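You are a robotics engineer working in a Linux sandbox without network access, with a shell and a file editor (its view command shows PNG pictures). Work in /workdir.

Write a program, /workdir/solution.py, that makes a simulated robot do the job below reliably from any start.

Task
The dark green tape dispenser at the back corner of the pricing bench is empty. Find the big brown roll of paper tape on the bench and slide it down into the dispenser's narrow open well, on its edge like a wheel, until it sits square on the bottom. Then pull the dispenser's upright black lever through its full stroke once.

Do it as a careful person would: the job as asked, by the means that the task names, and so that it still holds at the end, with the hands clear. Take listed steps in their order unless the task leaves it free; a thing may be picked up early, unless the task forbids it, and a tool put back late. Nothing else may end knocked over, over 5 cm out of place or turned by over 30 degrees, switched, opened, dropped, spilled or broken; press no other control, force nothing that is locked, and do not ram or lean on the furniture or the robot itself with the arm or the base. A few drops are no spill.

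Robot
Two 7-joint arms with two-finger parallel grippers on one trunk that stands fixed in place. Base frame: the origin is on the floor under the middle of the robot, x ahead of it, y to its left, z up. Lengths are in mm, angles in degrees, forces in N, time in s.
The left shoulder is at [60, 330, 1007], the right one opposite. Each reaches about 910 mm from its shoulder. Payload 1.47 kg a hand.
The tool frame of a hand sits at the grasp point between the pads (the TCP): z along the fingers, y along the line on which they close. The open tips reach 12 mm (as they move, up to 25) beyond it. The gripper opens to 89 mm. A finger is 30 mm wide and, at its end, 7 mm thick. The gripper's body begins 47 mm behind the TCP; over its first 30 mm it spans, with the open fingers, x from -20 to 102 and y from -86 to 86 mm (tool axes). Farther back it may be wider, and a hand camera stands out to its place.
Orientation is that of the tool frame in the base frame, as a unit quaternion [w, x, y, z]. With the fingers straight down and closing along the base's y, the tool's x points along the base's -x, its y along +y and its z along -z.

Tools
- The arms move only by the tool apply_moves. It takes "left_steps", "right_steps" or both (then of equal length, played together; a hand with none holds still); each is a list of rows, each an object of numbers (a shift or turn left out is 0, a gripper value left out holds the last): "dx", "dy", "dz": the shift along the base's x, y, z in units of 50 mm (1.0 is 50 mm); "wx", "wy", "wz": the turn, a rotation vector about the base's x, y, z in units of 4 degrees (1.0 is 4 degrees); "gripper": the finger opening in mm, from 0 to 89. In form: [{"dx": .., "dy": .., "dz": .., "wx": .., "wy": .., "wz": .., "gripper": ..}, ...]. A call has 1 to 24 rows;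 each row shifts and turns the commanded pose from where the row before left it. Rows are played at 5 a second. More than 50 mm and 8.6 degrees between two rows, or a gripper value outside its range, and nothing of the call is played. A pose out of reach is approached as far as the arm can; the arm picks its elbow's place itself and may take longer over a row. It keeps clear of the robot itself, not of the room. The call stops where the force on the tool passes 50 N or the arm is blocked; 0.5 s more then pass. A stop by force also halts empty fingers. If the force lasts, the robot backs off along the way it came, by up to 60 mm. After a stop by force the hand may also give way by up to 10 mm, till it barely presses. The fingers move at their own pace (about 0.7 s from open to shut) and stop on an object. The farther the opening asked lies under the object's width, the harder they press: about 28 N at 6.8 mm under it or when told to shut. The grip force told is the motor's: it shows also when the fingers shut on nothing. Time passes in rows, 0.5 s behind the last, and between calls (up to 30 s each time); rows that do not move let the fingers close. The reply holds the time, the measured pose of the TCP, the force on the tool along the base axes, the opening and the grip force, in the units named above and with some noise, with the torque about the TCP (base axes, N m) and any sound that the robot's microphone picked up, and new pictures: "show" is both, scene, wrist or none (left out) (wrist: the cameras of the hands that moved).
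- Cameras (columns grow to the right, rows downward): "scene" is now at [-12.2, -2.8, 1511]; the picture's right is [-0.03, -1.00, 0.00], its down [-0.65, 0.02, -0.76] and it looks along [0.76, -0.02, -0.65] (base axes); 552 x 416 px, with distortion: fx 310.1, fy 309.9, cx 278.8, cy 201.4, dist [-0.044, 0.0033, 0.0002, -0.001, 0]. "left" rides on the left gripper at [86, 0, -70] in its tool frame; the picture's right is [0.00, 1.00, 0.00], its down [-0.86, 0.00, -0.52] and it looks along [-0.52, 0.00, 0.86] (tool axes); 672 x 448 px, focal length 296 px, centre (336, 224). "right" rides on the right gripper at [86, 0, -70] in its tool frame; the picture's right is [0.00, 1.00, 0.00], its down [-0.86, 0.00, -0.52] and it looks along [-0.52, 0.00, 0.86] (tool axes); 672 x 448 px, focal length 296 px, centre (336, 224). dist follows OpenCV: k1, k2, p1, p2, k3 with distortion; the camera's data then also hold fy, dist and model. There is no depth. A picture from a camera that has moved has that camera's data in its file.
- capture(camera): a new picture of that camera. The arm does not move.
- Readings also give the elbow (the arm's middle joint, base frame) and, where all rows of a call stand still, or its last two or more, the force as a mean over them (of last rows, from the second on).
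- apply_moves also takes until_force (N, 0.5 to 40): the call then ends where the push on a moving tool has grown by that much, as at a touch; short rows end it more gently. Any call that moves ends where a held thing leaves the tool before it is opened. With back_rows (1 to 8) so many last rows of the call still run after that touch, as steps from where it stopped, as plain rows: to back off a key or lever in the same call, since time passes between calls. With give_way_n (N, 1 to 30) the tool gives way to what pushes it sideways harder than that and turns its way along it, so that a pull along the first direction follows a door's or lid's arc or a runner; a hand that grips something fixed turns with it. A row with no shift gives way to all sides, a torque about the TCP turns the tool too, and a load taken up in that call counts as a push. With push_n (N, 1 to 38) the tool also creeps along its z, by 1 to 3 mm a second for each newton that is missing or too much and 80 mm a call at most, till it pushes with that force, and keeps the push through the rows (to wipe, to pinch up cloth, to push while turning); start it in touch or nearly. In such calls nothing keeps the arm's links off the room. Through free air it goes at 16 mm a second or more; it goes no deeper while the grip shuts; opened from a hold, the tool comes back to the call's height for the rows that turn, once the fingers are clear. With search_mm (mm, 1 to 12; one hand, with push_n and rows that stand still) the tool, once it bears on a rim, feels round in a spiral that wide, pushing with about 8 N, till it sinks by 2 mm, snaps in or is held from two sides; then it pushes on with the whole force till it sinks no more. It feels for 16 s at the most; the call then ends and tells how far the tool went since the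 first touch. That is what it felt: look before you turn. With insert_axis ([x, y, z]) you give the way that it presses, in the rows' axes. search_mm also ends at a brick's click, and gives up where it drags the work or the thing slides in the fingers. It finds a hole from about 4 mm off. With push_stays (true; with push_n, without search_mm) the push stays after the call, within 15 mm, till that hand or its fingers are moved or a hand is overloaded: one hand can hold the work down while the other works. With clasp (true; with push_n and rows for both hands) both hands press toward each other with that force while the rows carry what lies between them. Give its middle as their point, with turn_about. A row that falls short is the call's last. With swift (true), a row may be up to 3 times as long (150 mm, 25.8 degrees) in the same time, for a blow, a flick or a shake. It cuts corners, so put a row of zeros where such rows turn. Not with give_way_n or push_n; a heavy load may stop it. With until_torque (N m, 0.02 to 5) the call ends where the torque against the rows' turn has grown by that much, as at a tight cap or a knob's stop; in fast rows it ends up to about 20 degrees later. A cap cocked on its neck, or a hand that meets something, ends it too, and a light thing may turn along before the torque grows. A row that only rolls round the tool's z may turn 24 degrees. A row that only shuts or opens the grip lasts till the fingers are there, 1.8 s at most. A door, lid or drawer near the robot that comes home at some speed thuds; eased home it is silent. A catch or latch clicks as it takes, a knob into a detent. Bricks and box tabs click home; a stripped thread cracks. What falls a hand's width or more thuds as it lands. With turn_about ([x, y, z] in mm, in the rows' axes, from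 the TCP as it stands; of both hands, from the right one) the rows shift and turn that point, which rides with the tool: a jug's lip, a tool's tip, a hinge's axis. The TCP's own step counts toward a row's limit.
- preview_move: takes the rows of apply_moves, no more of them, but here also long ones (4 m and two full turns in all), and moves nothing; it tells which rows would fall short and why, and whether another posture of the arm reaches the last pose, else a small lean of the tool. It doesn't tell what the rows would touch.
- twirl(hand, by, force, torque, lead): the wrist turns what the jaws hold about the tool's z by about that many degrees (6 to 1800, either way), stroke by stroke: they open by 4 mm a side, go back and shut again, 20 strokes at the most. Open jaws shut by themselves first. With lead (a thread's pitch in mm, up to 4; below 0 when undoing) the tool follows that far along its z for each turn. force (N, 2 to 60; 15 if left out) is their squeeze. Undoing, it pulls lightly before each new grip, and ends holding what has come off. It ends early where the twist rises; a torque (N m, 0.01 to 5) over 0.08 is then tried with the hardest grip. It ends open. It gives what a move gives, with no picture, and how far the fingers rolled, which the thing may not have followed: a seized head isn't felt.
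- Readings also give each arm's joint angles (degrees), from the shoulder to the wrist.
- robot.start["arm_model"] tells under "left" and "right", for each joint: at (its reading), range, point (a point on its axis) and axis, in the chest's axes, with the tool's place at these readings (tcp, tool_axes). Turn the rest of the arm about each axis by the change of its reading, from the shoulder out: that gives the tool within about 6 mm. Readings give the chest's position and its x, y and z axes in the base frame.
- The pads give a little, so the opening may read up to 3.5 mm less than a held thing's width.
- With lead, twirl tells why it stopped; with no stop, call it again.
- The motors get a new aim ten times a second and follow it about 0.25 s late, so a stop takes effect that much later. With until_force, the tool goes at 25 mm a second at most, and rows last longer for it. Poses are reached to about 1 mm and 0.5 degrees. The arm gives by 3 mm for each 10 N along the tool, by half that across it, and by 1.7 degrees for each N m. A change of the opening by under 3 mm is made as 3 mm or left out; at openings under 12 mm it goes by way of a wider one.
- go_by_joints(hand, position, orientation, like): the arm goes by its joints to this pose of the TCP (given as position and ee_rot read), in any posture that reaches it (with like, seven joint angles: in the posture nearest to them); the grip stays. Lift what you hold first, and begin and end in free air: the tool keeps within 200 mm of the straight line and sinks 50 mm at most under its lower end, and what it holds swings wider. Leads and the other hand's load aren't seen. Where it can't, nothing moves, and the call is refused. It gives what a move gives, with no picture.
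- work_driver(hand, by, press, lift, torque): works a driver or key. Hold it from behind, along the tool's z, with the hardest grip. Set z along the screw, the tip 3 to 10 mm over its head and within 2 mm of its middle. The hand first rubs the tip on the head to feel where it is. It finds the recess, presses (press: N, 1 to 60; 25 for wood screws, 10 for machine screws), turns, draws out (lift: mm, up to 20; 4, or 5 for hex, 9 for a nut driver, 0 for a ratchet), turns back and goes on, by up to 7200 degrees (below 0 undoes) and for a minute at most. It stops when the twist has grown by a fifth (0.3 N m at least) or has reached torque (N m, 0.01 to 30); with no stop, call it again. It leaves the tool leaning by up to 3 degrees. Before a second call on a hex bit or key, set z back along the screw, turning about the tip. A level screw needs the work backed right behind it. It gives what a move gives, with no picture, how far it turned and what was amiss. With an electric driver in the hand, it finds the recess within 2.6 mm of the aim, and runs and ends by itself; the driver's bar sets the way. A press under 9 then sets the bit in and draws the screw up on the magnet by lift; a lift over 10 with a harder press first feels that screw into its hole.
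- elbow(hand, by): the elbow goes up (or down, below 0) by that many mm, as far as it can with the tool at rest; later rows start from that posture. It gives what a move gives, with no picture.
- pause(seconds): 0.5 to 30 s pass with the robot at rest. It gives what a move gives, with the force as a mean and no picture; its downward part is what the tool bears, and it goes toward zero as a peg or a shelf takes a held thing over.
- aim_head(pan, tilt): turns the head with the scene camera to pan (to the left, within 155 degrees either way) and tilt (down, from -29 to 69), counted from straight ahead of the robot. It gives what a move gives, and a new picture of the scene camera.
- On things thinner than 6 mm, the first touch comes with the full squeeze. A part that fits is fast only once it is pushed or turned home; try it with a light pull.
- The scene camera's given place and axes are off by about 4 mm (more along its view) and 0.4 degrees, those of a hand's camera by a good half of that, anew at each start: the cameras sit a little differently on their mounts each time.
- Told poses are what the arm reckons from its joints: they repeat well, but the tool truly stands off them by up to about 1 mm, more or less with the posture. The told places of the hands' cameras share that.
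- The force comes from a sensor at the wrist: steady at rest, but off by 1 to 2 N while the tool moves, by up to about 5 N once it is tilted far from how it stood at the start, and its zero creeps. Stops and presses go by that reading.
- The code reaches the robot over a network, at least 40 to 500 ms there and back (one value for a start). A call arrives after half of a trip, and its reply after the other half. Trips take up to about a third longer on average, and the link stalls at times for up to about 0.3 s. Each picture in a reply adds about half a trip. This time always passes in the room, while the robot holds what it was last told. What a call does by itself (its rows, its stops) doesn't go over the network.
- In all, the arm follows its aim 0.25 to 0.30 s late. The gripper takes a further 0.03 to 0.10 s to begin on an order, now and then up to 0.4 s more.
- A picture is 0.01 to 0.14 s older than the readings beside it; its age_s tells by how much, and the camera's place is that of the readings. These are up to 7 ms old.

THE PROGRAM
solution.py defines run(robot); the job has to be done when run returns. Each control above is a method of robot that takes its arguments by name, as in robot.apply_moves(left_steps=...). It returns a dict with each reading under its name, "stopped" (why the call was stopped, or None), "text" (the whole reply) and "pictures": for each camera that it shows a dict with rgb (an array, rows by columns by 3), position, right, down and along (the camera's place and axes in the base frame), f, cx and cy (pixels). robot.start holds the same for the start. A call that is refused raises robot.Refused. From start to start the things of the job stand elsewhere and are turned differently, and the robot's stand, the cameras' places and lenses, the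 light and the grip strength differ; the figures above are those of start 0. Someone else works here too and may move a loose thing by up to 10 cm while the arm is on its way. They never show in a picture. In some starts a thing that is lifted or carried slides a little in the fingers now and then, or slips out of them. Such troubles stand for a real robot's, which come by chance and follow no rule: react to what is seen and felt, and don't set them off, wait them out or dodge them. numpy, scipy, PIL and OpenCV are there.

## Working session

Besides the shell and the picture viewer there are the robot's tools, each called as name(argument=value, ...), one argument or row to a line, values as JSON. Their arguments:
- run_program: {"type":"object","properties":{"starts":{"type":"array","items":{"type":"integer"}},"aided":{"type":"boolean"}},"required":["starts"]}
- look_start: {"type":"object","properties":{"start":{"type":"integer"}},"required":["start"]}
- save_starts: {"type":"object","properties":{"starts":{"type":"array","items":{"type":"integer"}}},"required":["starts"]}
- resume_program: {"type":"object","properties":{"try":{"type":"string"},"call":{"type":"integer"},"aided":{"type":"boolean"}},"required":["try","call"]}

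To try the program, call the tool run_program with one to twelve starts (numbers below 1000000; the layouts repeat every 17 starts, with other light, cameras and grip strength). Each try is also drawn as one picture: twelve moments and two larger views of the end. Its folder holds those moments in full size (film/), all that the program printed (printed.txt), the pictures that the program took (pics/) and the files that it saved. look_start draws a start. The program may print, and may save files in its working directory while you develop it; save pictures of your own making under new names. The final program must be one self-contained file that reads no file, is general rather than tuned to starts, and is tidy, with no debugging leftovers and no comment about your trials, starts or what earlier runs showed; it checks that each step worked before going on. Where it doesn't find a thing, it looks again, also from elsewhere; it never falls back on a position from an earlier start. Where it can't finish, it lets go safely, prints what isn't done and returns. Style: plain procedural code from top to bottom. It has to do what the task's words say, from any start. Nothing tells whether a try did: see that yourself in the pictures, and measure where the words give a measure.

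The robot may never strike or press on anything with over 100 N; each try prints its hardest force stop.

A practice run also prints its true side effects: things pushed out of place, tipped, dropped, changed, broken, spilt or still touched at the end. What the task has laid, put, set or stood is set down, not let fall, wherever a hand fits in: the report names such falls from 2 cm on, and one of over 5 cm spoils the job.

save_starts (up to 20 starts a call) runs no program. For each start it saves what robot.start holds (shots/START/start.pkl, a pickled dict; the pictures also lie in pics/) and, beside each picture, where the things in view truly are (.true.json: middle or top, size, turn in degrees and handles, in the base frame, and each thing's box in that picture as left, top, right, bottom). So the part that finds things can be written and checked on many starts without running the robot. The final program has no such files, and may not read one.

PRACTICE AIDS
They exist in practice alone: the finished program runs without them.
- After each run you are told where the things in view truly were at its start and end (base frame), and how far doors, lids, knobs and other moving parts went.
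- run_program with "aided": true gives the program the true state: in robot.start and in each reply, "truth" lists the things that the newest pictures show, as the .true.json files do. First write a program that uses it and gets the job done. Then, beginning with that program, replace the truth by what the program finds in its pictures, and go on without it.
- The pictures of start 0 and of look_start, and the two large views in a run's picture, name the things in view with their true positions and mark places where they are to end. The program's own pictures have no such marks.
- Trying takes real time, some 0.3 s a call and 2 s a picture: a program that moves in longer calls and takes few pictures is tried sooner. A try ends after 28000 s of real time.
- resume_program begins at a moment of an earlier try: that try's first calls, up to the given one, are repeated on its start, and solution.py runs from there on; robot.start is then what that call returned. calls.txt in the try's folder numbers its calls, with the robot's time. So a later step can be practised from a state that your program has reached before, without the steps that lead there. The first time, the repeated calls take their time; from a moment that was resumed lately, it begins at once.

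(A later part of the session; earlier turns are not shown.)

View /workdir/mright0.png

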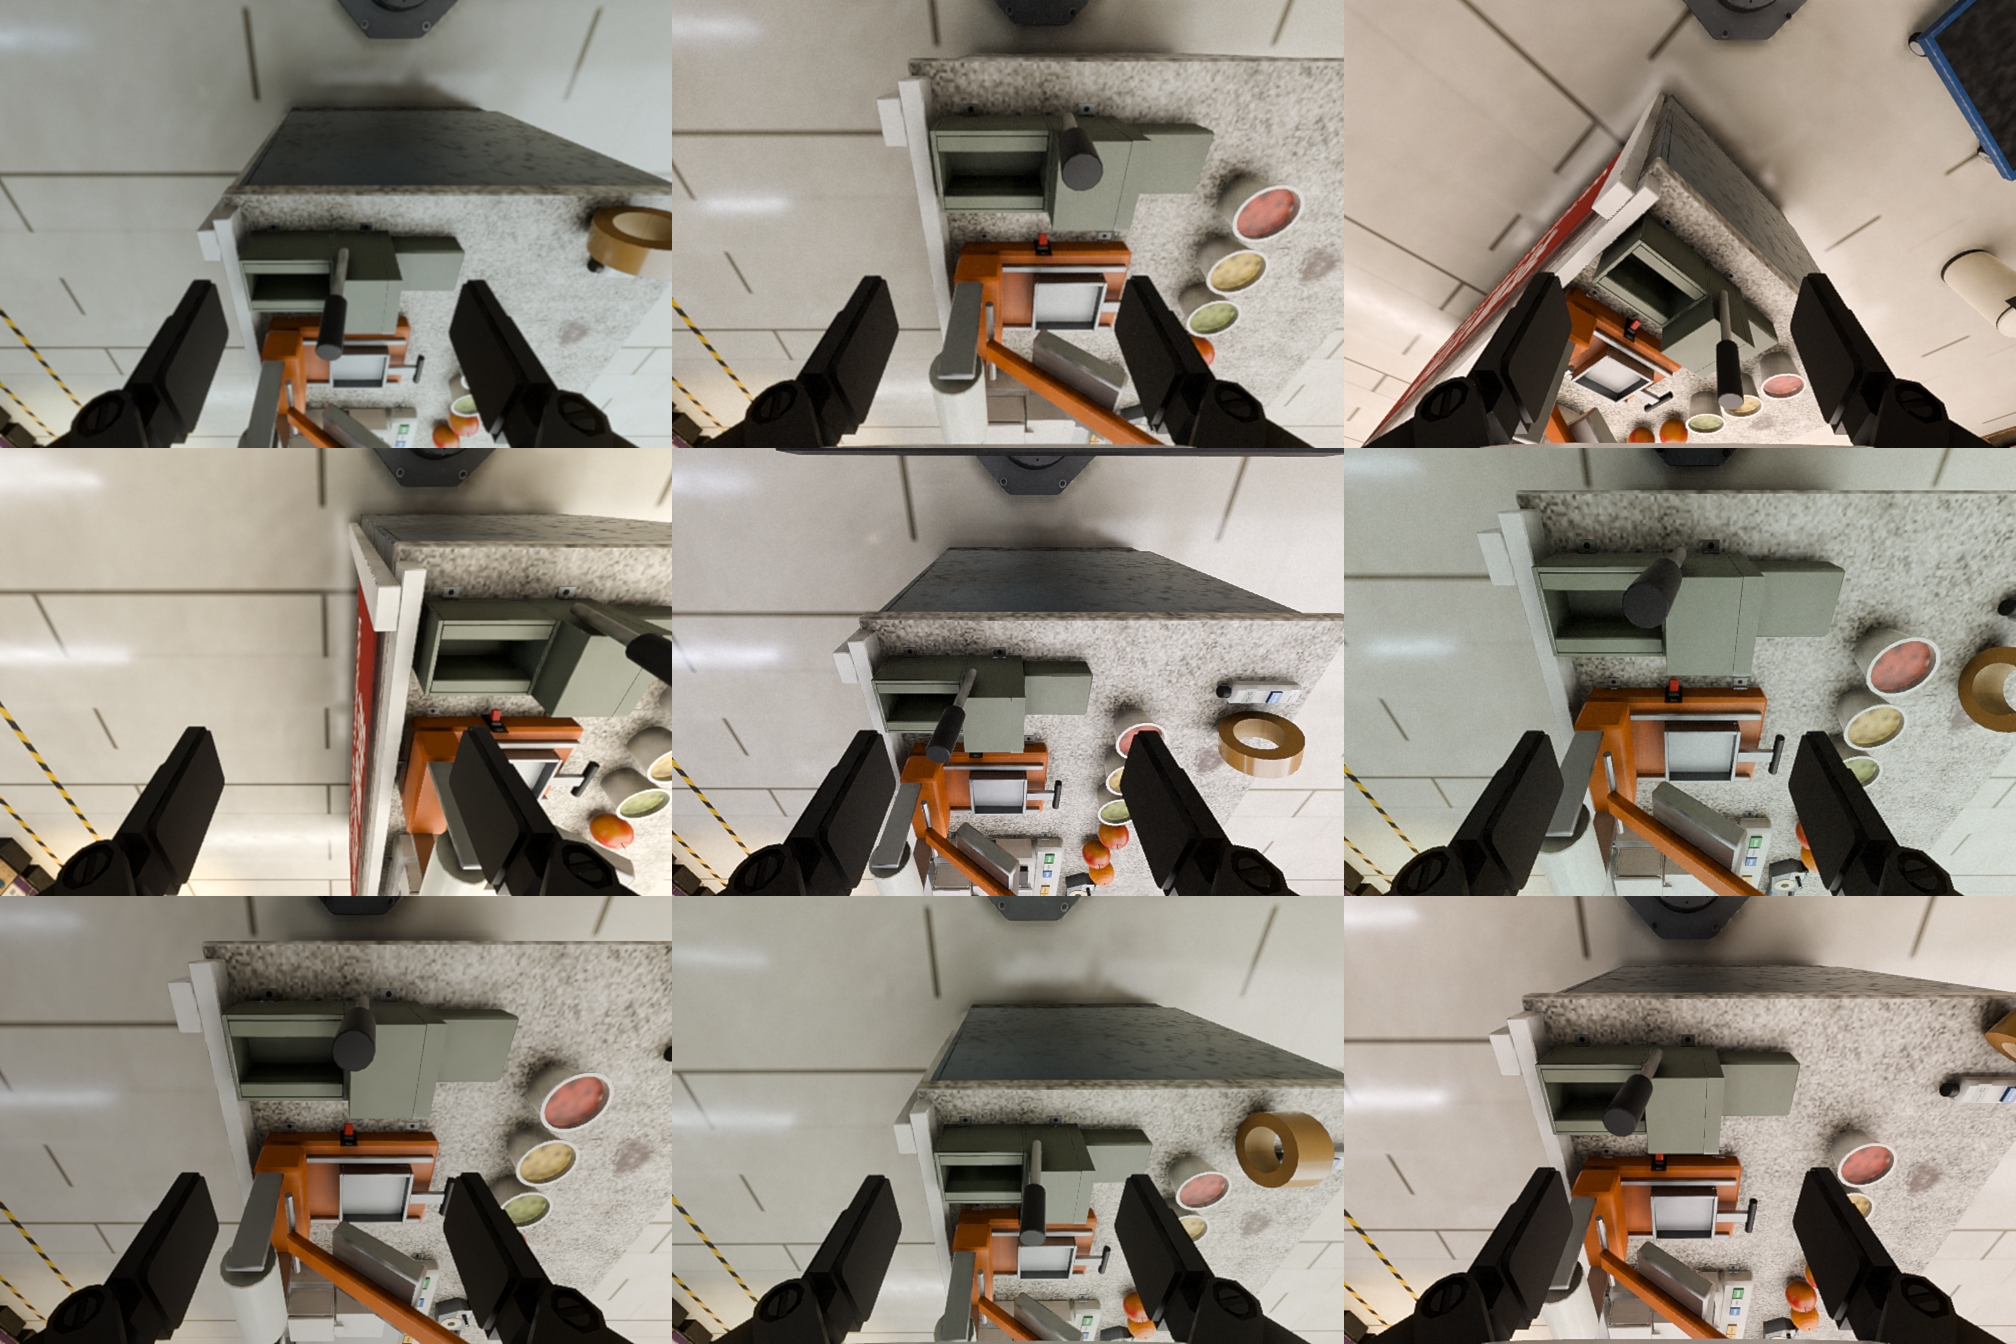

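```bash
cd /workdir; python3 -c "
from PIL import Image
im=Image.new('RGB',(1600,1200))
im.paste(Image.open('shots/1/pics/000_right.png').crop((190,40,590,340)).resize((800,600),Image.LANCZOS),(0,0))
im.paste(Image.open('shots/3/pics/000_right.png').crop((340,80,672,329)).resize((800,600),Image.LANCZOS),(800,0))
im.paste(Image.open('shots/3/pics/000_scene.png').crop((240,120,440,270)).resize((800,600),Image.LANCZOS),(0,600))
im.paste(Image.open('shots/11/pics/000_scene.png').crop((140,130,340,280)).resize((800,600),Image.LANCZOS),(800,600))
im.save('z.png')
"
cat > solution.py <<'E'
import numpy as np, pickle
from scipy.spatial.transform import Rotation as Rot
def R_of(q): return Rot.from_quat([q[1],q[2],q[3],q[0]]).as_matrix()
def q_of(R):
    q=Rot.from_matrix(R).as_quat(); return [float(q[3]),*map(float,q[:3])]
def down(yaw,pitch=0):
    return Rot.from_euler('z',yaw,degrees=True).as_matrix()@np.diag([-1.,1,-1])@Rot.from_euler('y',pitch,degrees=True).as_matrix()
def run(robot):
    s=robot.start
    out=[]
    def go(h,p,R,show='wrist'):
        nonlocal s
        p0=np.array(s[h+'_position']);R0=R_of(s[h+'_ee_rot'])
        d=np.array(p)-p0; w=Rot.from_matrix(R@R0.T).as_rotvec(degrees=True)
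        n=int(max(np.linalg.norm(d)/35,np.linalg.norm(w)/8))+1
        rows=[dict(dx=d[0]/n/50,dy=d[1]/n/50,dz=d[2]/n/50,wx=w[0]/n/4,wy=w[1]/n/4,wz=w[2]/n/4)]*n
        print(robot.preview_move(**{h+'_steps':rows}))
        s=robot.apply_moves(**{h+'_steps':rows},show=show)
        print(s['text']); print(s.keys()); print(s.get('truth'))
        out.append(s)
    go('left',[330,450,1250],down(0))
    W=np.array([425,-138,0])
    go('right',W+[86,0,1180],down(0))
    go('right',W+[86,60,1180],down(0))
    go('right',W+[0,60,1180],down(0))
    go('right',W+[-120,60,1180],down(0))
    go('right',W+[-170,60,1050],down(0,-20))
    go('right',W+[-120,60,1180],down(0))
    go('right',W+[0,-30,1180],down(90))
    go('right',W+[0,86,1180],down(90))
    go('right',W+[0,86,1180],down(0))
    go('right',W+[0,250,1180],down(-60))
    go('right',W+[-100,-200,1250],down(0),'both')
    c=robot.capture(camera='scene'); print(c.keys(), c['text'])
    c=robot.aim_head(pan=0,tilt=50); print(c.keys(), c['text']);out.append(c)
    pickle.dump(out,open('out.pkl','wb'))
E
```

```text
(no output)
```

View /workdir/z.png

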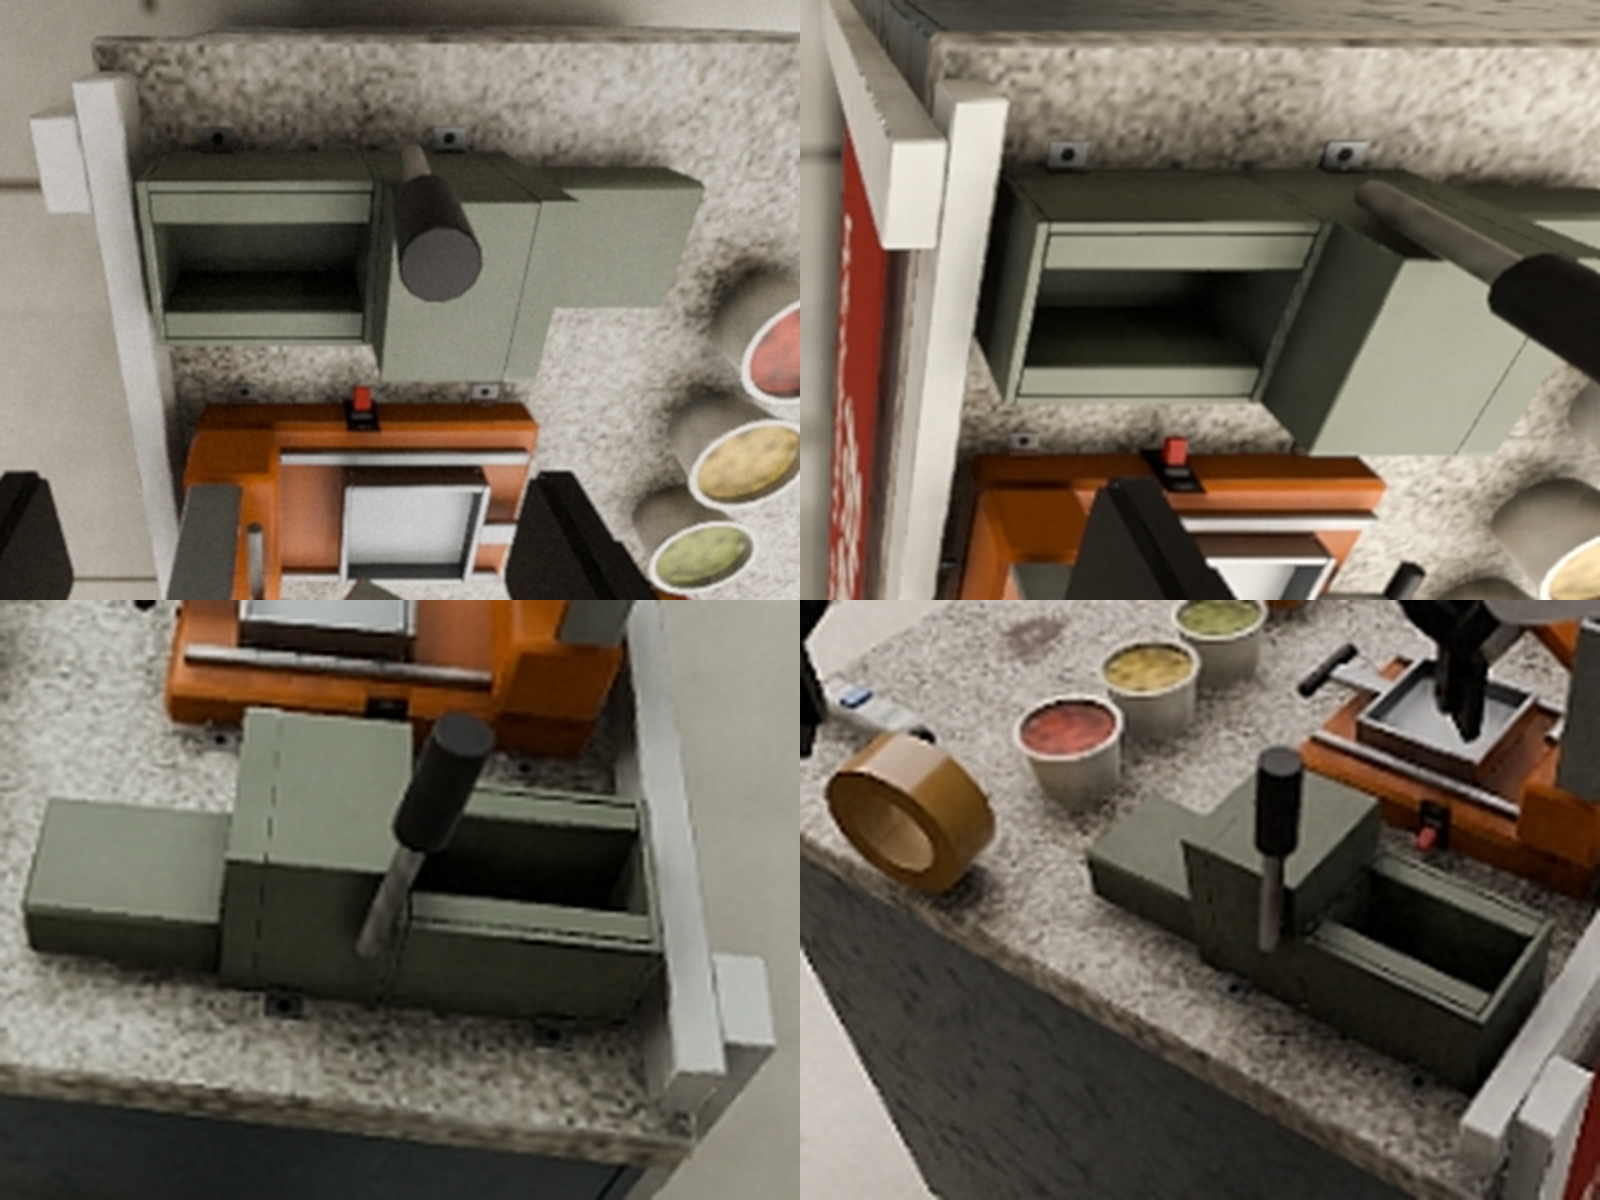

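run_program(
  starts=[1],
  aided=true,
)

```text
start 1: the program ran to its end; ended at 32 s after 26 calls; force stops 0; side effects: none; picture: runs/003_start1/film.png
truly, at the start (base frame, mm): kraft tape roll middle [340.0, 453.0, 912.0], turned -7.0 degrees; tape dispenser roll well top [425.0, -138.0, 862.0], turned 180.0 degrees; tape dispenser lever middle [358.0, -63.0, 1040.0], turned to -0.0 degrees (shut 0.0, open 60.0); tub sealer press lever middle [680.0, -23.0, 1068.0], turned to -0.0 degrees (shut 0.0, open 35.0); tub sealer power switch middle [567.0, -60.0, 871.0], turned to -25.0 degrees (shut -25.0, open 25.0); cabbage pickle tub middle [498.0, 260.0, 880.0], turned 180.0 degrees
truly, at the end (base frame, mm): kraft tape roll middle [340.0, 453.0, 912.0], turned -7.0 degrees; tape dispenser lever middle [358.0, -63.0, 1040.0], turned to -0.0 degrees (shut 0.0, open 60.0); thermometer read key middle [440.0, 495.0, 881.0], slid to -0.0 (shut 0.0, open 3.0); infrared thermometer middle [440.0, 477.0, 864.0], turned 180.0 degrees; cabbage pickle tub middle [498.0, 260.0, 880.0], turned 180.0 degrees
truly, parts that move: tape dispenser lever turns from 0 (shut) to 60 (open) degrees: -0 at the start, -0 to -0 on the way, -0 at the end; tub sealer press lever turns from 0 (shut) to 35 (open) degrees: -0 at the start, -0 to -0 on the way, -0 at the end; tub sealer power switch turns from -25 (shut) to 25 (open) degrees: -25 at the start, -25 to -25 on the way, -25 at the end; thermometer read key slides from 0 (shut) to 3 (open) mm: -0 at the start, -0 to -0 on the way, -0 at the end; tub sealer carriage slides from 0 (shut) to 120 (open) mm: 0 at the start, 0 to 0 on the way, 0 at the end
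', 'left_torque', 'left_grip_width', 'left_gripper_force', 'left_joint angles', 'left_elbow', 'right_position', 'right_ee_rot', 'right_force', 'right_torque', 'right_grip_width', 'right_gripper_force', 'right_joint angles', 'right_elbow', "right joints allow a turn about the tool's z of", 'chest position', 'chest axes', 'head pan, tilt', 'truth', 'pictures'])
[{'name': 'kraft tape roll', 'centre': [340.0, 453.0, 912.0], 'size': [50.0, 124.0, 124.0], 'yaw': -7.0, 'tilt': 80, 'foot_top_z': [840.0, 984.0]}, {'name': 'tape dispenser roll well', 'top': [425.0, -138.0, 862.0], 'size': [58.0, 132.0], 'yaw': 180.0}, {'name': 'tape dispenser lever', 'centre': [358.0, -63.0, 1040.0], 'handles': [[358.0, -66.0, 1065.0]], 'moves': 'turns', 'axis': [-1.0, 0.0, 0.0], 'pivot': [358.0, -50.0, 930.0], 'now': -0.0, 'shut_open': [0.0, 60.0]}, {'name': 'thermometer read key', 'centre': [440.0, 495.0, 881.0], 'handles': [[440.0, 495.0, 884.0]], 'moves': 'slides', 'axis': [0.0, 0.0, -1.0], 'now': -0.0, 'shut_open': [0.0, 3.0]}, {'name': 'infrared thermometer', 'centre': [440.0, 477.0, 864.0], 'size': [40.0, 145.0, 28.0], 'yaw': 180.0, 'tilt': 0, 'foot_top_z': [850.0, 878.0]}, {'name': 'cabbage pickle tub', 'centre': [498.0, 260.0, 880.0], 'size': [94.0, 94.0, 60.0], 'yaw': 180.0, 'tilt': 0, 'foot_top_z': [850.0, 910.0]}]
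dict_keys(['stopped', 'text', 'taken', 'truth', 'pictures']) taken
dict_keys(['stopped', 'text', 'time', 'left_position', 'left_ee_rot', 'left_force', 'left_torque', 'left_grip_width', 'left_gripper_force', 'left_joint angles', 'left_elbow', 'right_position', 'right_ee_rot', 'right_force', 'right_torque', 'right_grip_width', 'right_gripper_force', 'right_joint angles', 'right_elbow', 'chest position', 'chest axes', 'head pan, tilt', 'truth', 'pictures']) time: 31.5
left_position: [329.5, 450.2, 1249.7]
left_ee_rot: [0.0, 0.0, 1.0, 0.0]
left_force: [-0.3, -0.4, 0.1]
left_torque: [0.07, -0.04, 0.0]
left_grip_width: 88.8
left_gripper_force: 0.1
left_joint angles: [67.2, -45.9, -37.3, 88.2, -32.7, 126.4, -161.6]
left_elbow: [19.1, 509.0, 1240.9]
right_position: [325.1, -337.6, 1250.8]
right_ee_rot: [0.001, -0.001, 1.0, 0.003]
right_force: [0.2, -0.3, 0.0]
right_torque: [0.05, 0.04, 0.0]
right_grip_width: 88.8
right_gripper_force: 0.1
right_joint angles: [110.8, -59.6, -28.4, 88.4, -40.2, 140.2, -117.7]
right_elbow: [164.9, -535.0, 1195.0]
chest position: [0.1, -0.1, 1007.0]
chest axes: [[1.0, 0.0, 0.0], [0.0, 1.0, 0.0], [0.0, 0.0, 1.0]]
head pan, tilt: [0.0, 50.0]
```

```bash
cd /workdir; ls runs/003_start1 runs/003_start1/pics; grep -v -e "^\[{" -e dict_keys -e '^left' -e chest -e head -e torque -e grip runs/003_start1/printed.txt | cut -c1-300 | head -70; python3 -c "
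import pickle
from PIL import Image
o=pickle.load(open('runs/003_start1/out.pkl','rb'))
im=Image.new('RGB',(672*3,448*3))
for j,i in enumerate([1,2,3,4,5,7,8,10,0]):
    p=list(o[i]['pictures'].values())[0]
    im.paste(Image.fromarray(p['rgb']),(672*(j%3),448*(j//3)))
im.save('z.png')
"
```

```text
runs/003_start1:
calls.txt
film
film.png
out.pkl
pics
printed.txt
solution.py

runs/003_start1/pics:
000_left.json
000_left.png
000_right.json
000_right.png
000_scene.json
000_scene.png
002_left.json
002_left.png
004_right.json
004_right.png
006_right.json
006_right.png
009_right.json
009_right.png
011_right.json
011_right.png
013_right.json
013_right.png
016_right.json
016_right.png
018_right.json
018_right.png
021_right.json
021_right.png
023_right.json
023_right.png
026_right.json
026_right.png
028_right.json
028_right.png
028_scene.json
028_scene.png
029_scene.json
029_scene.png
030_scene.json
030_scene.png
{'stopped': None, 'text': 'every row is in reach', 'every row is in reach': '', 'truth': [{'name': 'kraft tape roll', 'centre': [340.0, 453.0, 912.0], 'size': [50.0, 124.0, 124.0], 'yaw': -7.0, 'tilt': 80, 'foot_top_z': [840.0, 984.0]}, {'name': 'tape dispenser roll well', 'top': [425.0, -138.0, 862
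time: 2.3
right_position: [372.3, -120.4, 1213.0]
right_ee_rot: [0.0, 0.001, 1.0, 0.0]
right_force: [0.3, -0.2, 0.0]
right_joint angles: [50.6, -13.4, -13.3, 89.4, -3.1, 103.6, -143.0]
right_elbow: [57.9, -351.9, 1304.0]
{'stopped': None, 'text': 'every row is in reach', 'every row is in reach': '', 'truth': [{'name': 'kraft tape roll', 'centre': [340.0, 453.0, 912.0], 'size': [50.0, 124.0, 124.0], 'yaw': -7.0, 'tilt': 80, 'foot_top_z': [840.0, 984.0]}, {'name': 'tape dispenser roll well', 'top': [425.0, -138.0, 862
time: 4.4
right_position: [511.1, -138.0, 1180.2]
right_ee_rot: [0.0, 0.0, 1.0, 0.001]
right_force: [0.0, 0.0, -0.4]
right_joint angles: [41.9, 8.2, -21.8, 72.1, 3.1, 100.3, -159.1]
right_elbow: [140.0, -284.0, 1290.2]
right joints allow a turn about the tool's z of: [340.0, -10.0]
{'stopped': None, 'text': 'every row is in reach', 'every row is in reach': '', 'truth': [{'name': 'kraft tape roll', 'centre': [340.0, 453.0, 912.0], 'size': [50.0, 124.0, 124.0], 'yaw': -7.0, 'tilt': 80, 'foot_top_z': [840.0, 984.0]}, {'name': 'tape dispenser roll well', 'top': [425.0, -138.0, 862
time: 5.9
right_position: [510.6, -78.2, 1180.2]
right_ee_rot: [0.001, 0.001, 1.0, 0.0]
right_force: [0.1, -0.1, 0.1]
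right_joint angles: [43.7, 14.7, -19.0, 63.6, 4.8, 102.4, -153.6]
right_elbow: [160.1, -258.0, 1278.1]
right joints allow a turn about the tool's z of: [340.0, -20.0]
{'stopped': None, 'text': 'every row is in reach', 'every row is in reach': '', 'truth': [{'name': 'kraft tape roll', 'centre': [340.0, 453.0, 912.0], 'size': [50.0, 124.0, 124.0], 'yaw': -7.0, 'tilt': 80, 'foot_top_z': [840.0, 984.0]}, {'name': 'tape dispenser roll well', 'top': [425.0, -138.0, 862
time: 7.6
right_position: [424.8, -77.9, 1179.2]
right_ee_rot: [0.001, 0.001, 1.0, 0.0]
right_force: [0.1, 0.0, -0.2]
right_joint angles: [49.6, -2.8, -14.2, 84.9, -0.7, 97.8, -144.7]
right_elbow: [93.0, -310.9, 1301.9]
right joints allow a turn about the tool's z of: [320.0, -30.0]
{'stopped': None, 'text': 'every row is in reach', 'every row is in reach': '', 'truth': [{'name': 'kraft tape roll', 'centre': [340.0, 453.0, 912.0], 'size': [50.0, 124.0, 124.0], 'yaw': -7.0, 'tilt': 80, 'foot_top_z': [840.0, 984.0]}, {'name': 'tape dispenser roll well', 'top': [425.0, -138.0, 862
time: 9.6
right_position: [305.3, -77.3, 1180.4]
right_ee_rot: [-0.001, -0.003, 1.0, 0.0]
right_force: [0.2, -0.2, 0.1]
right_joint angles: [56.8, -20.3, -8.1, 101.6, -2.8, 98.6, -131.5]
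right_elbow: [37.0, -378.0, 1300.1]
right joints allow a turn about the tool's z of: [360.0, -50.0]
{'stopped': None, 'text': 'every row is in reach', 'every row is in reach': '', 'truth': [{'name': 'kraft tape roll', 'centre': [340.0, 453.0, 912.0], 'size': [50.0, 124.0, 124.0], 'yaw': -7.0, 'tilt': 80, 'foot_top_z': [840.0, 984.0]}, {'name': 'tape dispenser lever', 'centre': [358.0, -63.0, 1040.
time: 11.5
right_position: [255.6, -78.3, 1049.7]
right_ee_rot: [0.174, 0.0, 0.985, -0.002]
right_force: [0.3, -0.4, 0.2]
right_joint angles: [56.7, -40.8, 5.8, 142.1, -14.8, 69.6, -114.5]
right_elbow: [-28.1, -454.1, 1263.0]
right joints allow a turn about the tool's z of: [350.0, -120.0]
{'stopped': None, 'text': 'every row is in reach', 'every row is in reach': '', 'truth': [{'name': 'kraft tape roll', 'centre': [340.0, 453.0, 912.0], 'size': [50.0, 124.0, 124.0], 'yaw': -7.0, 'tilt': 80, 'foot_top_z': [840.0, 984.0]}, {'name': 'tape dispenser lever', 'centre': [358.0, -63.0, 1040.
time: 13.4
right_position: [304.6, -77.1, 1180.5]
right_ee_rot: [-0.002, 0.003, 1.0, 0.002]
right_force: [0.1, -0.2, 0.0]
right_joint angles: [56.3, -20.4, -7.7, 101.7, -2.4, 98.5, -131.1]
right_elbow: [36.0, -378.2, 1299.9]
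right joints allow a turn about the tool's z of: [360.0, -50.0]
{'stopped': None, 'text': 'right hand would fall short: row 12 (row 12: joint 7 at its end (1 is at the shoulder); short by 10.0 mm and 6.0 degrees; another posture of the arm reaches the last pose)', 'right hand would fall short': 'row 12 (row 12: joint 7 at its end (1 is at the shoulder); short by
time: 17.7
right_position: [416.1, -163.7, 1180.5]
right_ee_rot: [0.0, -0.669, 0.743, 0.0]
right_force: [-0.1, 0.0, -0.1]
right_joint angles: [167.8, -79.1, -24.9, 84.8, -75.4, 154.7, -175.1]
right_elbow: [336.9, -367.0, 1109.1]
right hand out of reach, approached as far as the arm can: row 12 (row 12: joint 7 at its end (1 is at the shoulder); short by 10.0 mm and 6.0 degrees)
right joints allow a turn about the tool's z of: [360.0, 0.0]
{'stopped': None, 'text': "right hand would fall short: row 1, 2, 3, 4 (row 1: the arm would meet the robot's body; short by 17.0 mm and 1.0 degrees; another posture of the arm reaches the last pose)", 'right hand would fall short': "row 1, 2, 3, 4 (row 1: the arm would meet the robot's body; short 
time: 19.8
right_position: [416.6, -152.1, 1180.5]
right_ee_rot: [0.0, -0.672, 0.74, 0.0]
right_force: [0.0, -0.4, 0.0]
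right_joint angles: [170.8, -79.3, -24.1, 83.8, -77.8, 155.7, -175.1]
```

View /workdir/z.png

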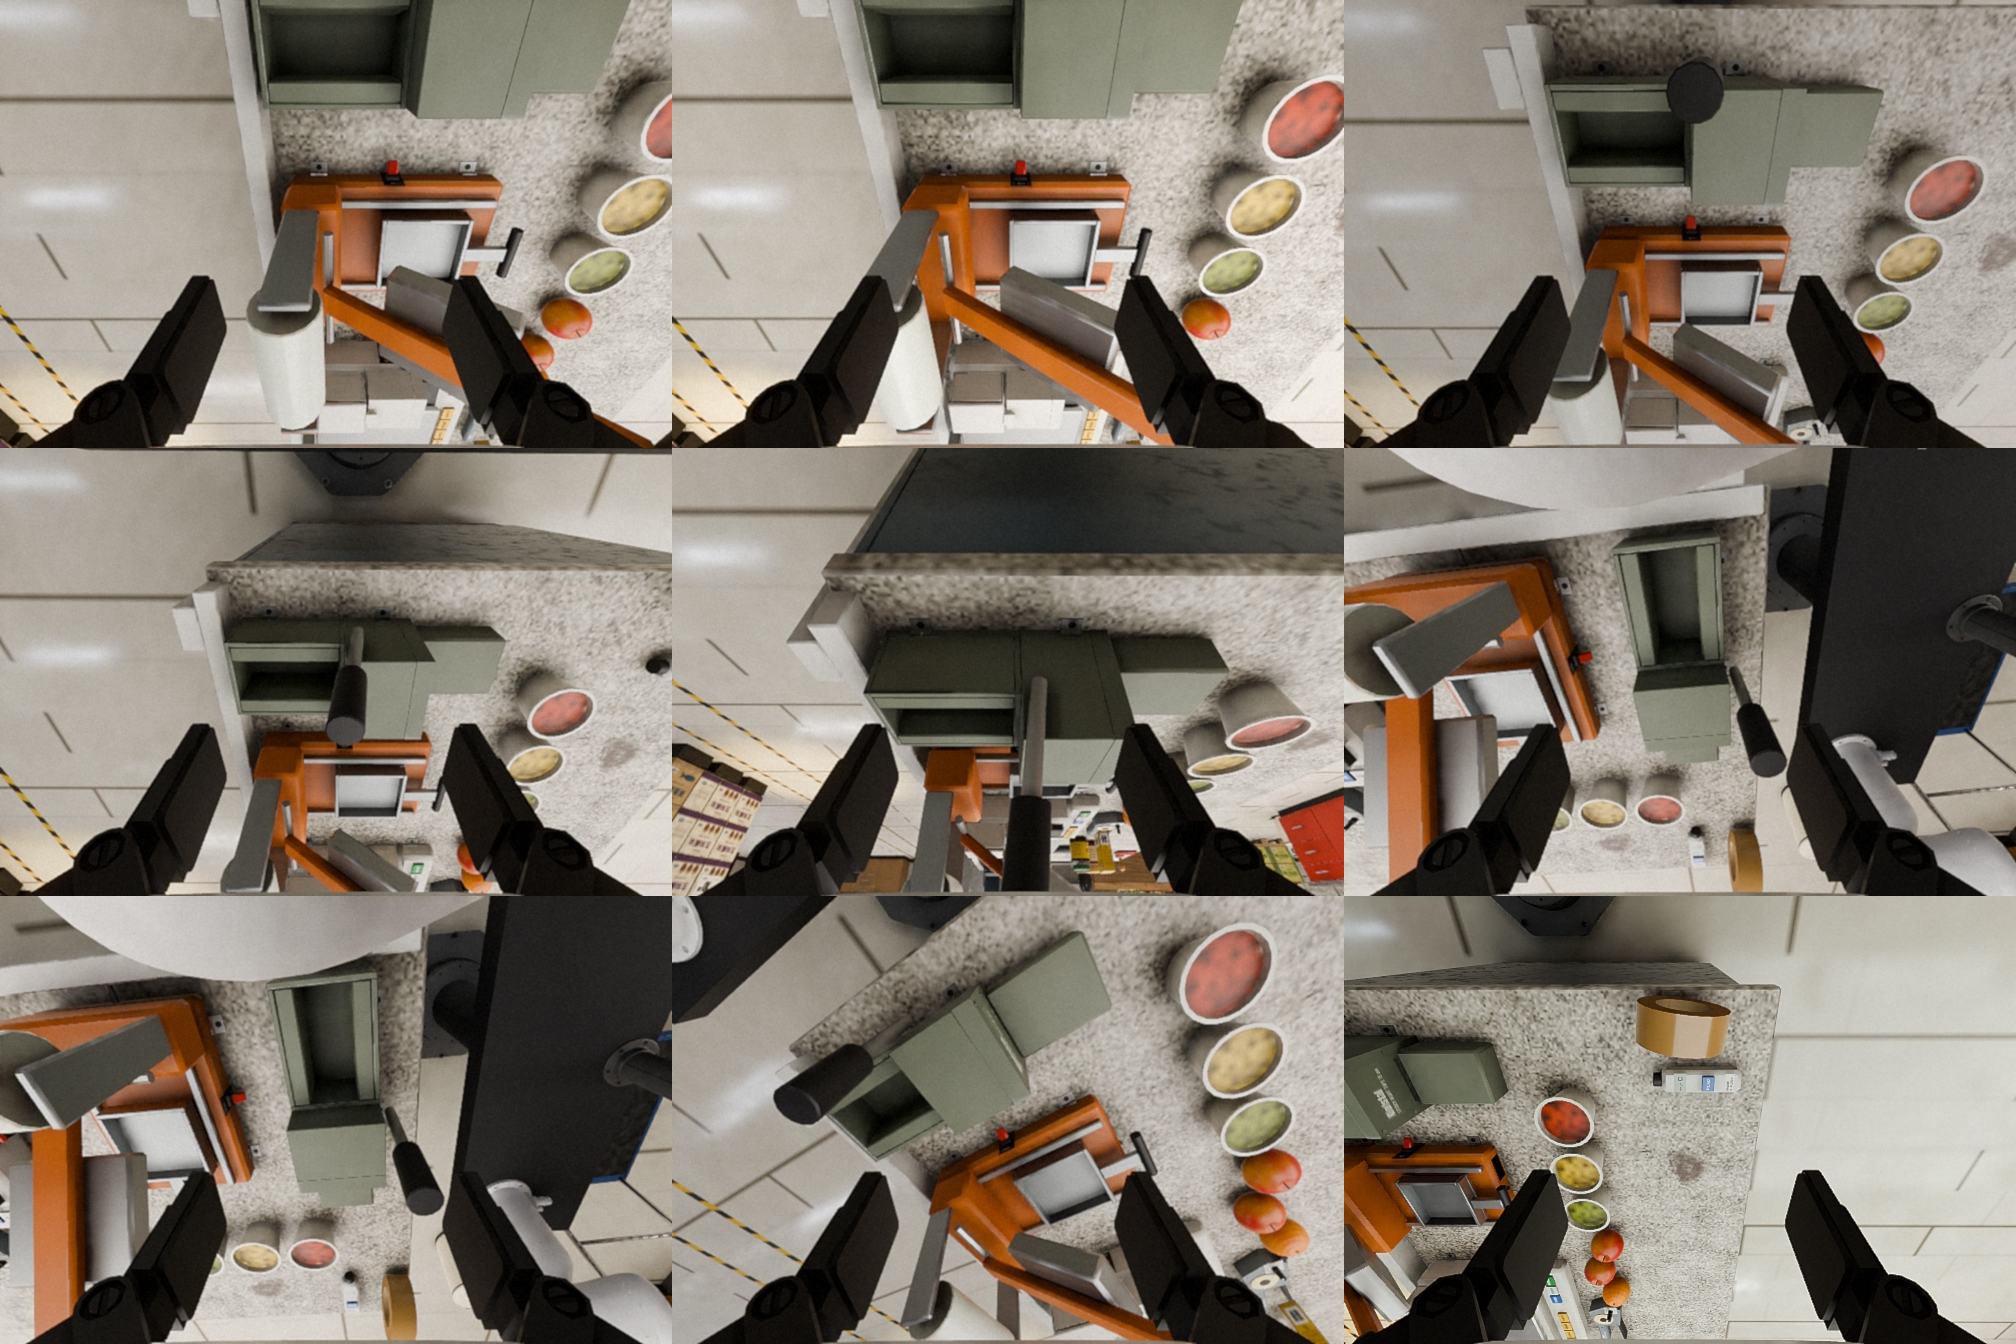

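View /workdir/runs/003_start1/film.png

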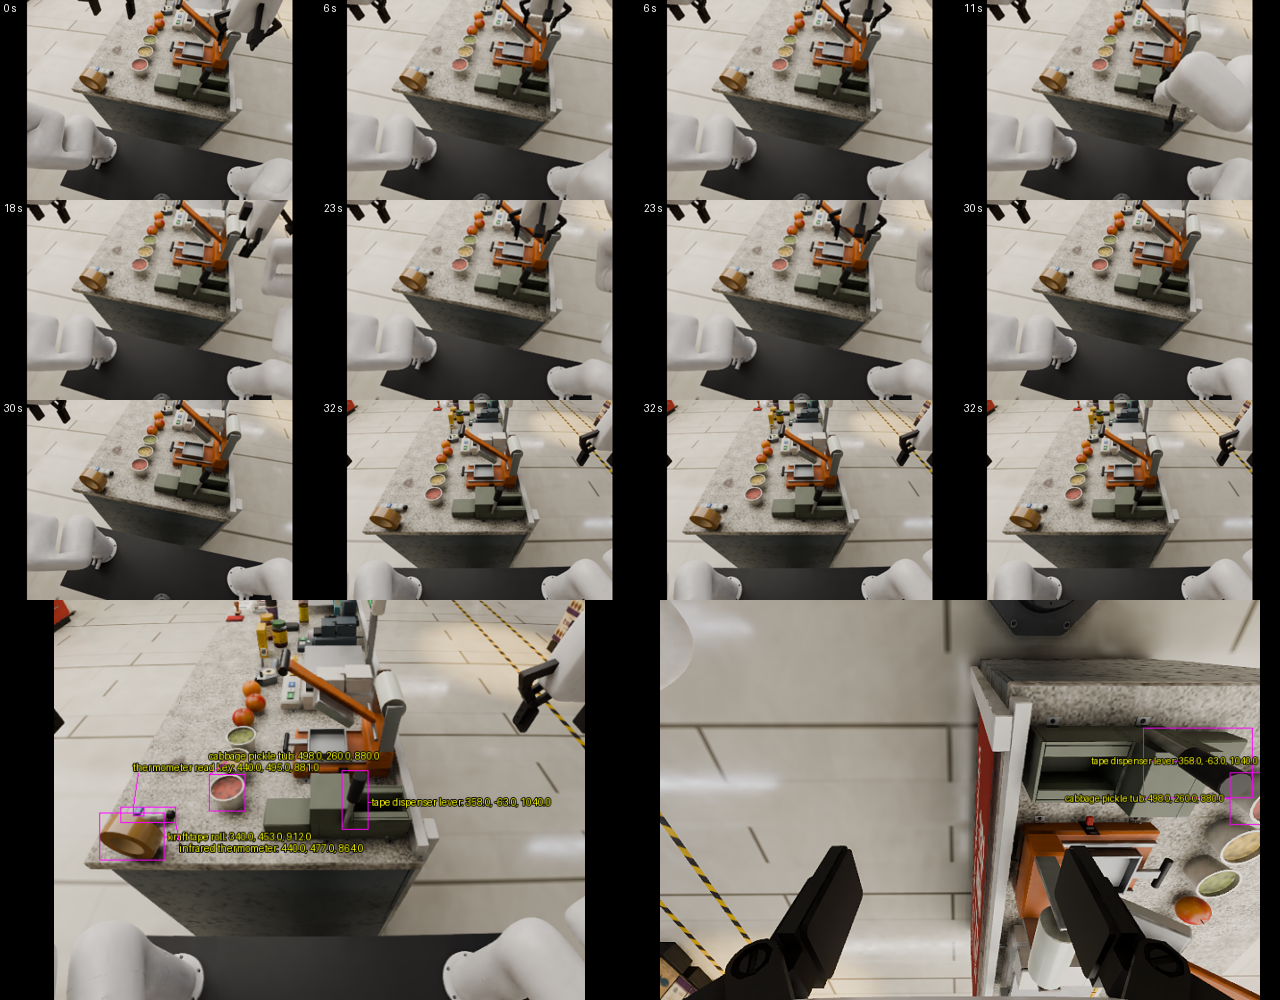

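```bash
cd /workdir; cat > u.py <<'E'
import numpy as np, pickle, cv2, json
from PIL import Image
def proj(c,P):
    d=np.asarray(P,float)-c['position']
    z=d@c['along']; x=d@c['right']/z; y=d@c['down']/z
    if 'dist' in c:
        k1,k2,p1,p2,k3=c['dist']; r=x*x+y*y; k=1+k1*r+k2*r*r+k3*r**3
        x,y=x*k+2*p1*x*y+p2*(r+2*x*x), y*k+p1*(r+2*y*y)+2*p2*x*y
    return np.stack([c['cx']+c['f']*x,c['cy']+c.get('fy',c['f'])*y],-1)
def ray(c,uv):
    x=(uv[0]-c['cx'])/c['f'];y=(uv[1]-c['cy'])/c.get('fy',c['f'])
    if 'dist' in c:
        x,y=cv2.undistortPoints(np.array([[[x,y]]],float),np.eye(3),np.array(c['dist'],float))[0,0]
    r=c['along']+x*c['right']+y*c['down']; return r/np.linalg.norm(r)
def tri(*obs):
    A=np.zeros((3,3));b=np.zeros(3)
    for c,uv in obs:
        r=ray(c,uv);M=np.eye(3)-np.outer(r,r);A+=M;b+=M@c['position']
    return np.linalg.solve(A,b)
def atz(c,uv,z):
    r=ray(c,uv);return c['position']+r*(z-c['position'][2])/r[2]
def load(path):
    c=json.load(open(path+'.json'))
    c={k:(np.array(v) if isinstance(v,list) else v) for k,v in c.items()}
    c['rgb']=np.array(Image.open(path+'.png').convert('RGB')); return c
def truth(i):
    T={}
    for c in ['scene','right','left']:
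        for t in json.load(open(f'shots/{i}/pics/000_{c}.true.json'))['things']: T[t['name']]=t
    return T
E
python3 -c "
from u import *
np.set_printoptions(precision=1,suppress=True)
o=pickle.load(open('runs/003_start1/out.pkl','rb'))
C=[list(o[i]['pictures'].values())[0] for i in [1,2,3,4,5,7,8,10,0]]
def O(x,y): 
    j=int(y//448)*3+int(x//672); return C[j],(x%672,y%448)
W=np.array([425,-138,0])
for n,ob in dict(
 wellbackfar=[(268,108),(1562,186),(241,713),(1614,546),(268,984)],
 wellbacknear=[(1545,85),(226,643),(866,693),(1719,537),(376,972)],
 housingbackfar=[(417,118),(1023,118),(1692,205),(1634,692),(288,1134)],
 housingfrontfar=[(526,118),(1785,204),(421,740),(1028,1084)],
 housingfrontnear=[(1808,89),(434,661),(977,987)],
 trayfrontfar=[(599,93),(1866,166),(492,693),(1111,1005)],
 trayfrontnear=[(1882,91),(505,641),(1080,930)],
 levertop=[(1694,93),(345,730),(1769,763),(427,1199),(798,1105)],
 posttopA=[(258,306),(1552,379),(1376,644),(17,1076)],
 posttopB=[(312,306),(1595,379),(1408,697),(50,1128)],
 railend=[(1508,28),(195,588),(808,627)],
 railend2=[(1534,28),(215,588),(840,625)],
 switch=[(392,165),(1690,220),(1586,658),(239,1098),(1003,1134)],
 benchcorner=[(1527,10),(207,570),(824,574)],
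 tub=[(1303,117),(1945,188),(561,712),(1227,972),(1563,1120)],
).items():
    print(n,tri(*[O(*p) for p in ob])-W)
print(atz(C[8],(1781-1344,988-896),850)-W)
"
```

```text
wellbackfar [ 53.5 -70.1 933.7]
wellbacknear [-51.9 -69.1 933. ]
housingbackfar [ 53.8  72.9 981.8]
housingfrontfar [ 52.5 167.7 978.6]
housingfrontnear [-52.2 171.3 967.7]
trayfrontfar [ 42.  285.  901.6]
trayfrontnear [-41.5 281.1 898. ]
levertop [ -65.8   67.3 1096. ]
posttopA [ 163.8  -53.1 1096.6]
posttopB [ 168.8  -15.9 1093.7]
railend [-101.7 -108.5  897.4]
railend2 [-101.3  -84.3  894.3]
switch [137.8  77.  873.6]
benchcorner [-116.8 -108.7  845.9]
tub [ 70.2 393.8 904.9]
[-122.4  733.1  850. ]
```

```bash
cd /workdir; python3 -c "
import pickle
for i in range(17):
    d=pickle.load(open(f'shots/{i}/start.pkl','rb'))
    print(i,d['left_joint angles'],d['left_elbow'][2],d['right_joint angles'],d['right_elbow'][2], d['left_ee_rot'][2],d['right_ee_rot'][2])
"
cat > fitdims.py <<'E'
from u import *
from scipy.optimize import least_squares
from scipy.ndimage import map_coordinates
np.set_printoptions(precision=1,suppress=True)
o=pickle.load(open('runs/003_start1/out.pkl','rb'))
C=[list(o[i]['pictures'].values())[0] for i in [2,3,4,5,7,10]]
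W=np.array([425,-138,0])
def boxe(lo,hi):
    E=[]
    for a in range(3):
        for i in (0,1):
            for j in (0,1):
                p=np.array(lo,float);b,c=(a+1)%3,(a+2)%3
                p[b]=(lo,hi)[i][b];p[c]=(lo,hi)[j][c];q=p.copy();q[a]=hi[a];E.append((p,q))
    return E
E=boxe((-53,-72,850),(53,72,935))+boxe((-29,-66,862),(29,66,935))+boxe((-53,72,850),(53,168,980))+boxe((-42,168,850),(42,284,900))
crops=[(190,0),(190,40),(210,140),(180,160),(200,70),(130,60)]
im=Image.new('RGB',(1500,1500))
for j,c in enumerate(C[1:5]):
    x0,y0=crops[j+1];k=2.5
    a=np.array(Image.fromarray(c['rgb']).crop((x0,y0,x0+300,y0+300)).resize((750,750),Image.BICUBIC))
    a=(255*(a/255.)**.6).astype(np.uint8)
    for p,q in E:
        for t in np.linspace(0,1,9):
            uv=(proj(c,W+p+(q-p)*t)-[x0,y0])*k-.5
            cv2.circle(a,tuple(np.round(uv).astype(int)),1,(255,0,0),-1)
    d=np.array([0,-np.sin(np.radians(6.8)),np.cos(np.radians(6.8))])
    for r in (102,170):
        for t in np.linspace(0,2*np.pi,17):
            P=W+[-67,88,930]+d*r+14*(np.cos(t)*np.array([1,0,0])+np.sin(t)*np.cross(d,[1,0,0]))
            cv2.circle(a,tuple(np.round((proj(c,P)-[x0,y0])*k-.5).astype(int)),1,(0,255,255),-1)
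    im.paste(Image.fromarray(a),(750*(j%2),750*(j//2)))
im.save('z.png')
E
python3 fitdims.py
```

```text
0 [40.0, -14.1, 2.1, 78.8, 0.7, 115.3, -137.8] 1304.0 [71.3, -33.0, -26.7, 99.8, -15.1, 109.7, -136.8] 1278.1 1.0 1.0
1 [67.4, -24.6, -25.5, 79.9, -12.2, 122.0, -142.6] 1292.9 [50.6, -13.4, -13.3, 89.3, -3.1, 103.6, -143.0] 1304.0 1.0 1.0
2 [-30.9, 12.9, -7.8, 67.3, 1.8, 99.9, 141.7] 1281.1 [69.2, -35.4, -25.7, 105.6, -15.4, 106.6, -136.9] 1273.1 1.0 1.0
3 [59.5, -26.6, -21.0, 101.8, -9.6, 103.0, -141.6] 1291.1 [-53.5, -42.0, 26.7, 107.7, 18.6, 110.1, 153.5] 1256.1 1.0 1.0
4 [42.3, -16.2, -0.3, 80.8, -0.1, 115.5, -138.0] 1302.8 [37.6, -15.1, 4.3, 83.1, 1.3, 111.9, -137.6] 1303.9 1.0 1.0
5 [51.1, -31.2, -16.5, 105.2, -8.7, 104.7, -145.3] 1284.0 [36.1, -3.8, 4.0, 82.9, 0.3, 101.0, -139.9] 1303.0 1.0 1.0
6 [54.2, -25.8, -18.6, 81.5, -9.5, 122.7, -147.8] 1292.1 [36.3, -7.3, 1.0, 84.0, 0.1, 103.2, -142.7] 1303.9 1.0 1.0
7 [43.6, -21.3, -11.0, 91.9, -4.2, 109.0, -148.1] 1299.0 [32.6, -7.5, 3.3, 81.0, 0.3, 106.4, -144.1] 1304.0 1.0 1.0
8 [44.8, -28.6, -12.9, 98.0, -6.5, 109.9, -148.9] 1288.9 [44.2, -6.1, 5.2, 79.8, 0.6, 106.3, -130.5] 1304.1 1.0 1.0
9 [-35.8, -8.2, -1.0, 84.7, -0.1, 103.7, 143.1] 1303.9 [65.7, -24.8, -24.7, 99.0, -10.5, 103.6, -139.4] 1293.0 1.0 1.0
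10 [35.5, -8.8, 0.9, 85.7, 0.1, 103.2, -143.6] 1304.8 [52.0, -22.4, -8.2, 82.4, -3.6, 119.6, -137.2] 1298.0 1.0 1.0
11 [48.4, -14.3, -13.7, 81.4, -3.6, 112.4, -146.3] 1304.2 [68.9, -26.8, -26.3, 92.9, -12.3, 111.1, -139.4] 1290.0 1.0 1.0
12 [55.2, -28.4, -9.9, 84.5, -5.6, 123.4, -136.7] 1288.7 [38.7, -15.3, 4.1, 86.0, 1.2, 109.3, -136.9] 1302.8 1.0 1.0
13 [63.5, -23.3, -23.6, 84.9, -10.2, 116.2, -143.0] 1294.9 [33.9, -8.1, 3.4, 87.6, 0.5, 100.5, -142.6] 1303.8 1.0 1.0
14 [57.2, -20.3, -20.1, 84.9, -7.5, 114.0, -144.8] 1298.8 [41.0, -9.5, -4.7, 84.0, -0.8, 105.5, -143.9] 1304.9 1.0 1.0
15 [59.8, -17.4, -20.5, 95.1, -6.1, 101.2, -141.0] 1301.1 [76.0, -25.3, -30.4, 88.2, -13.7, 113.2, -137.4] 1291.0 1.0 1.0
16 [-48.4, -20.5, 4.8, 83.4, 1.9, 117.0, 136.9] 1300.1 [69.6, -29.8, -26.4, 98.7, -13.5, 108.0, -138.0] 1285.0 1.0 1.0
```

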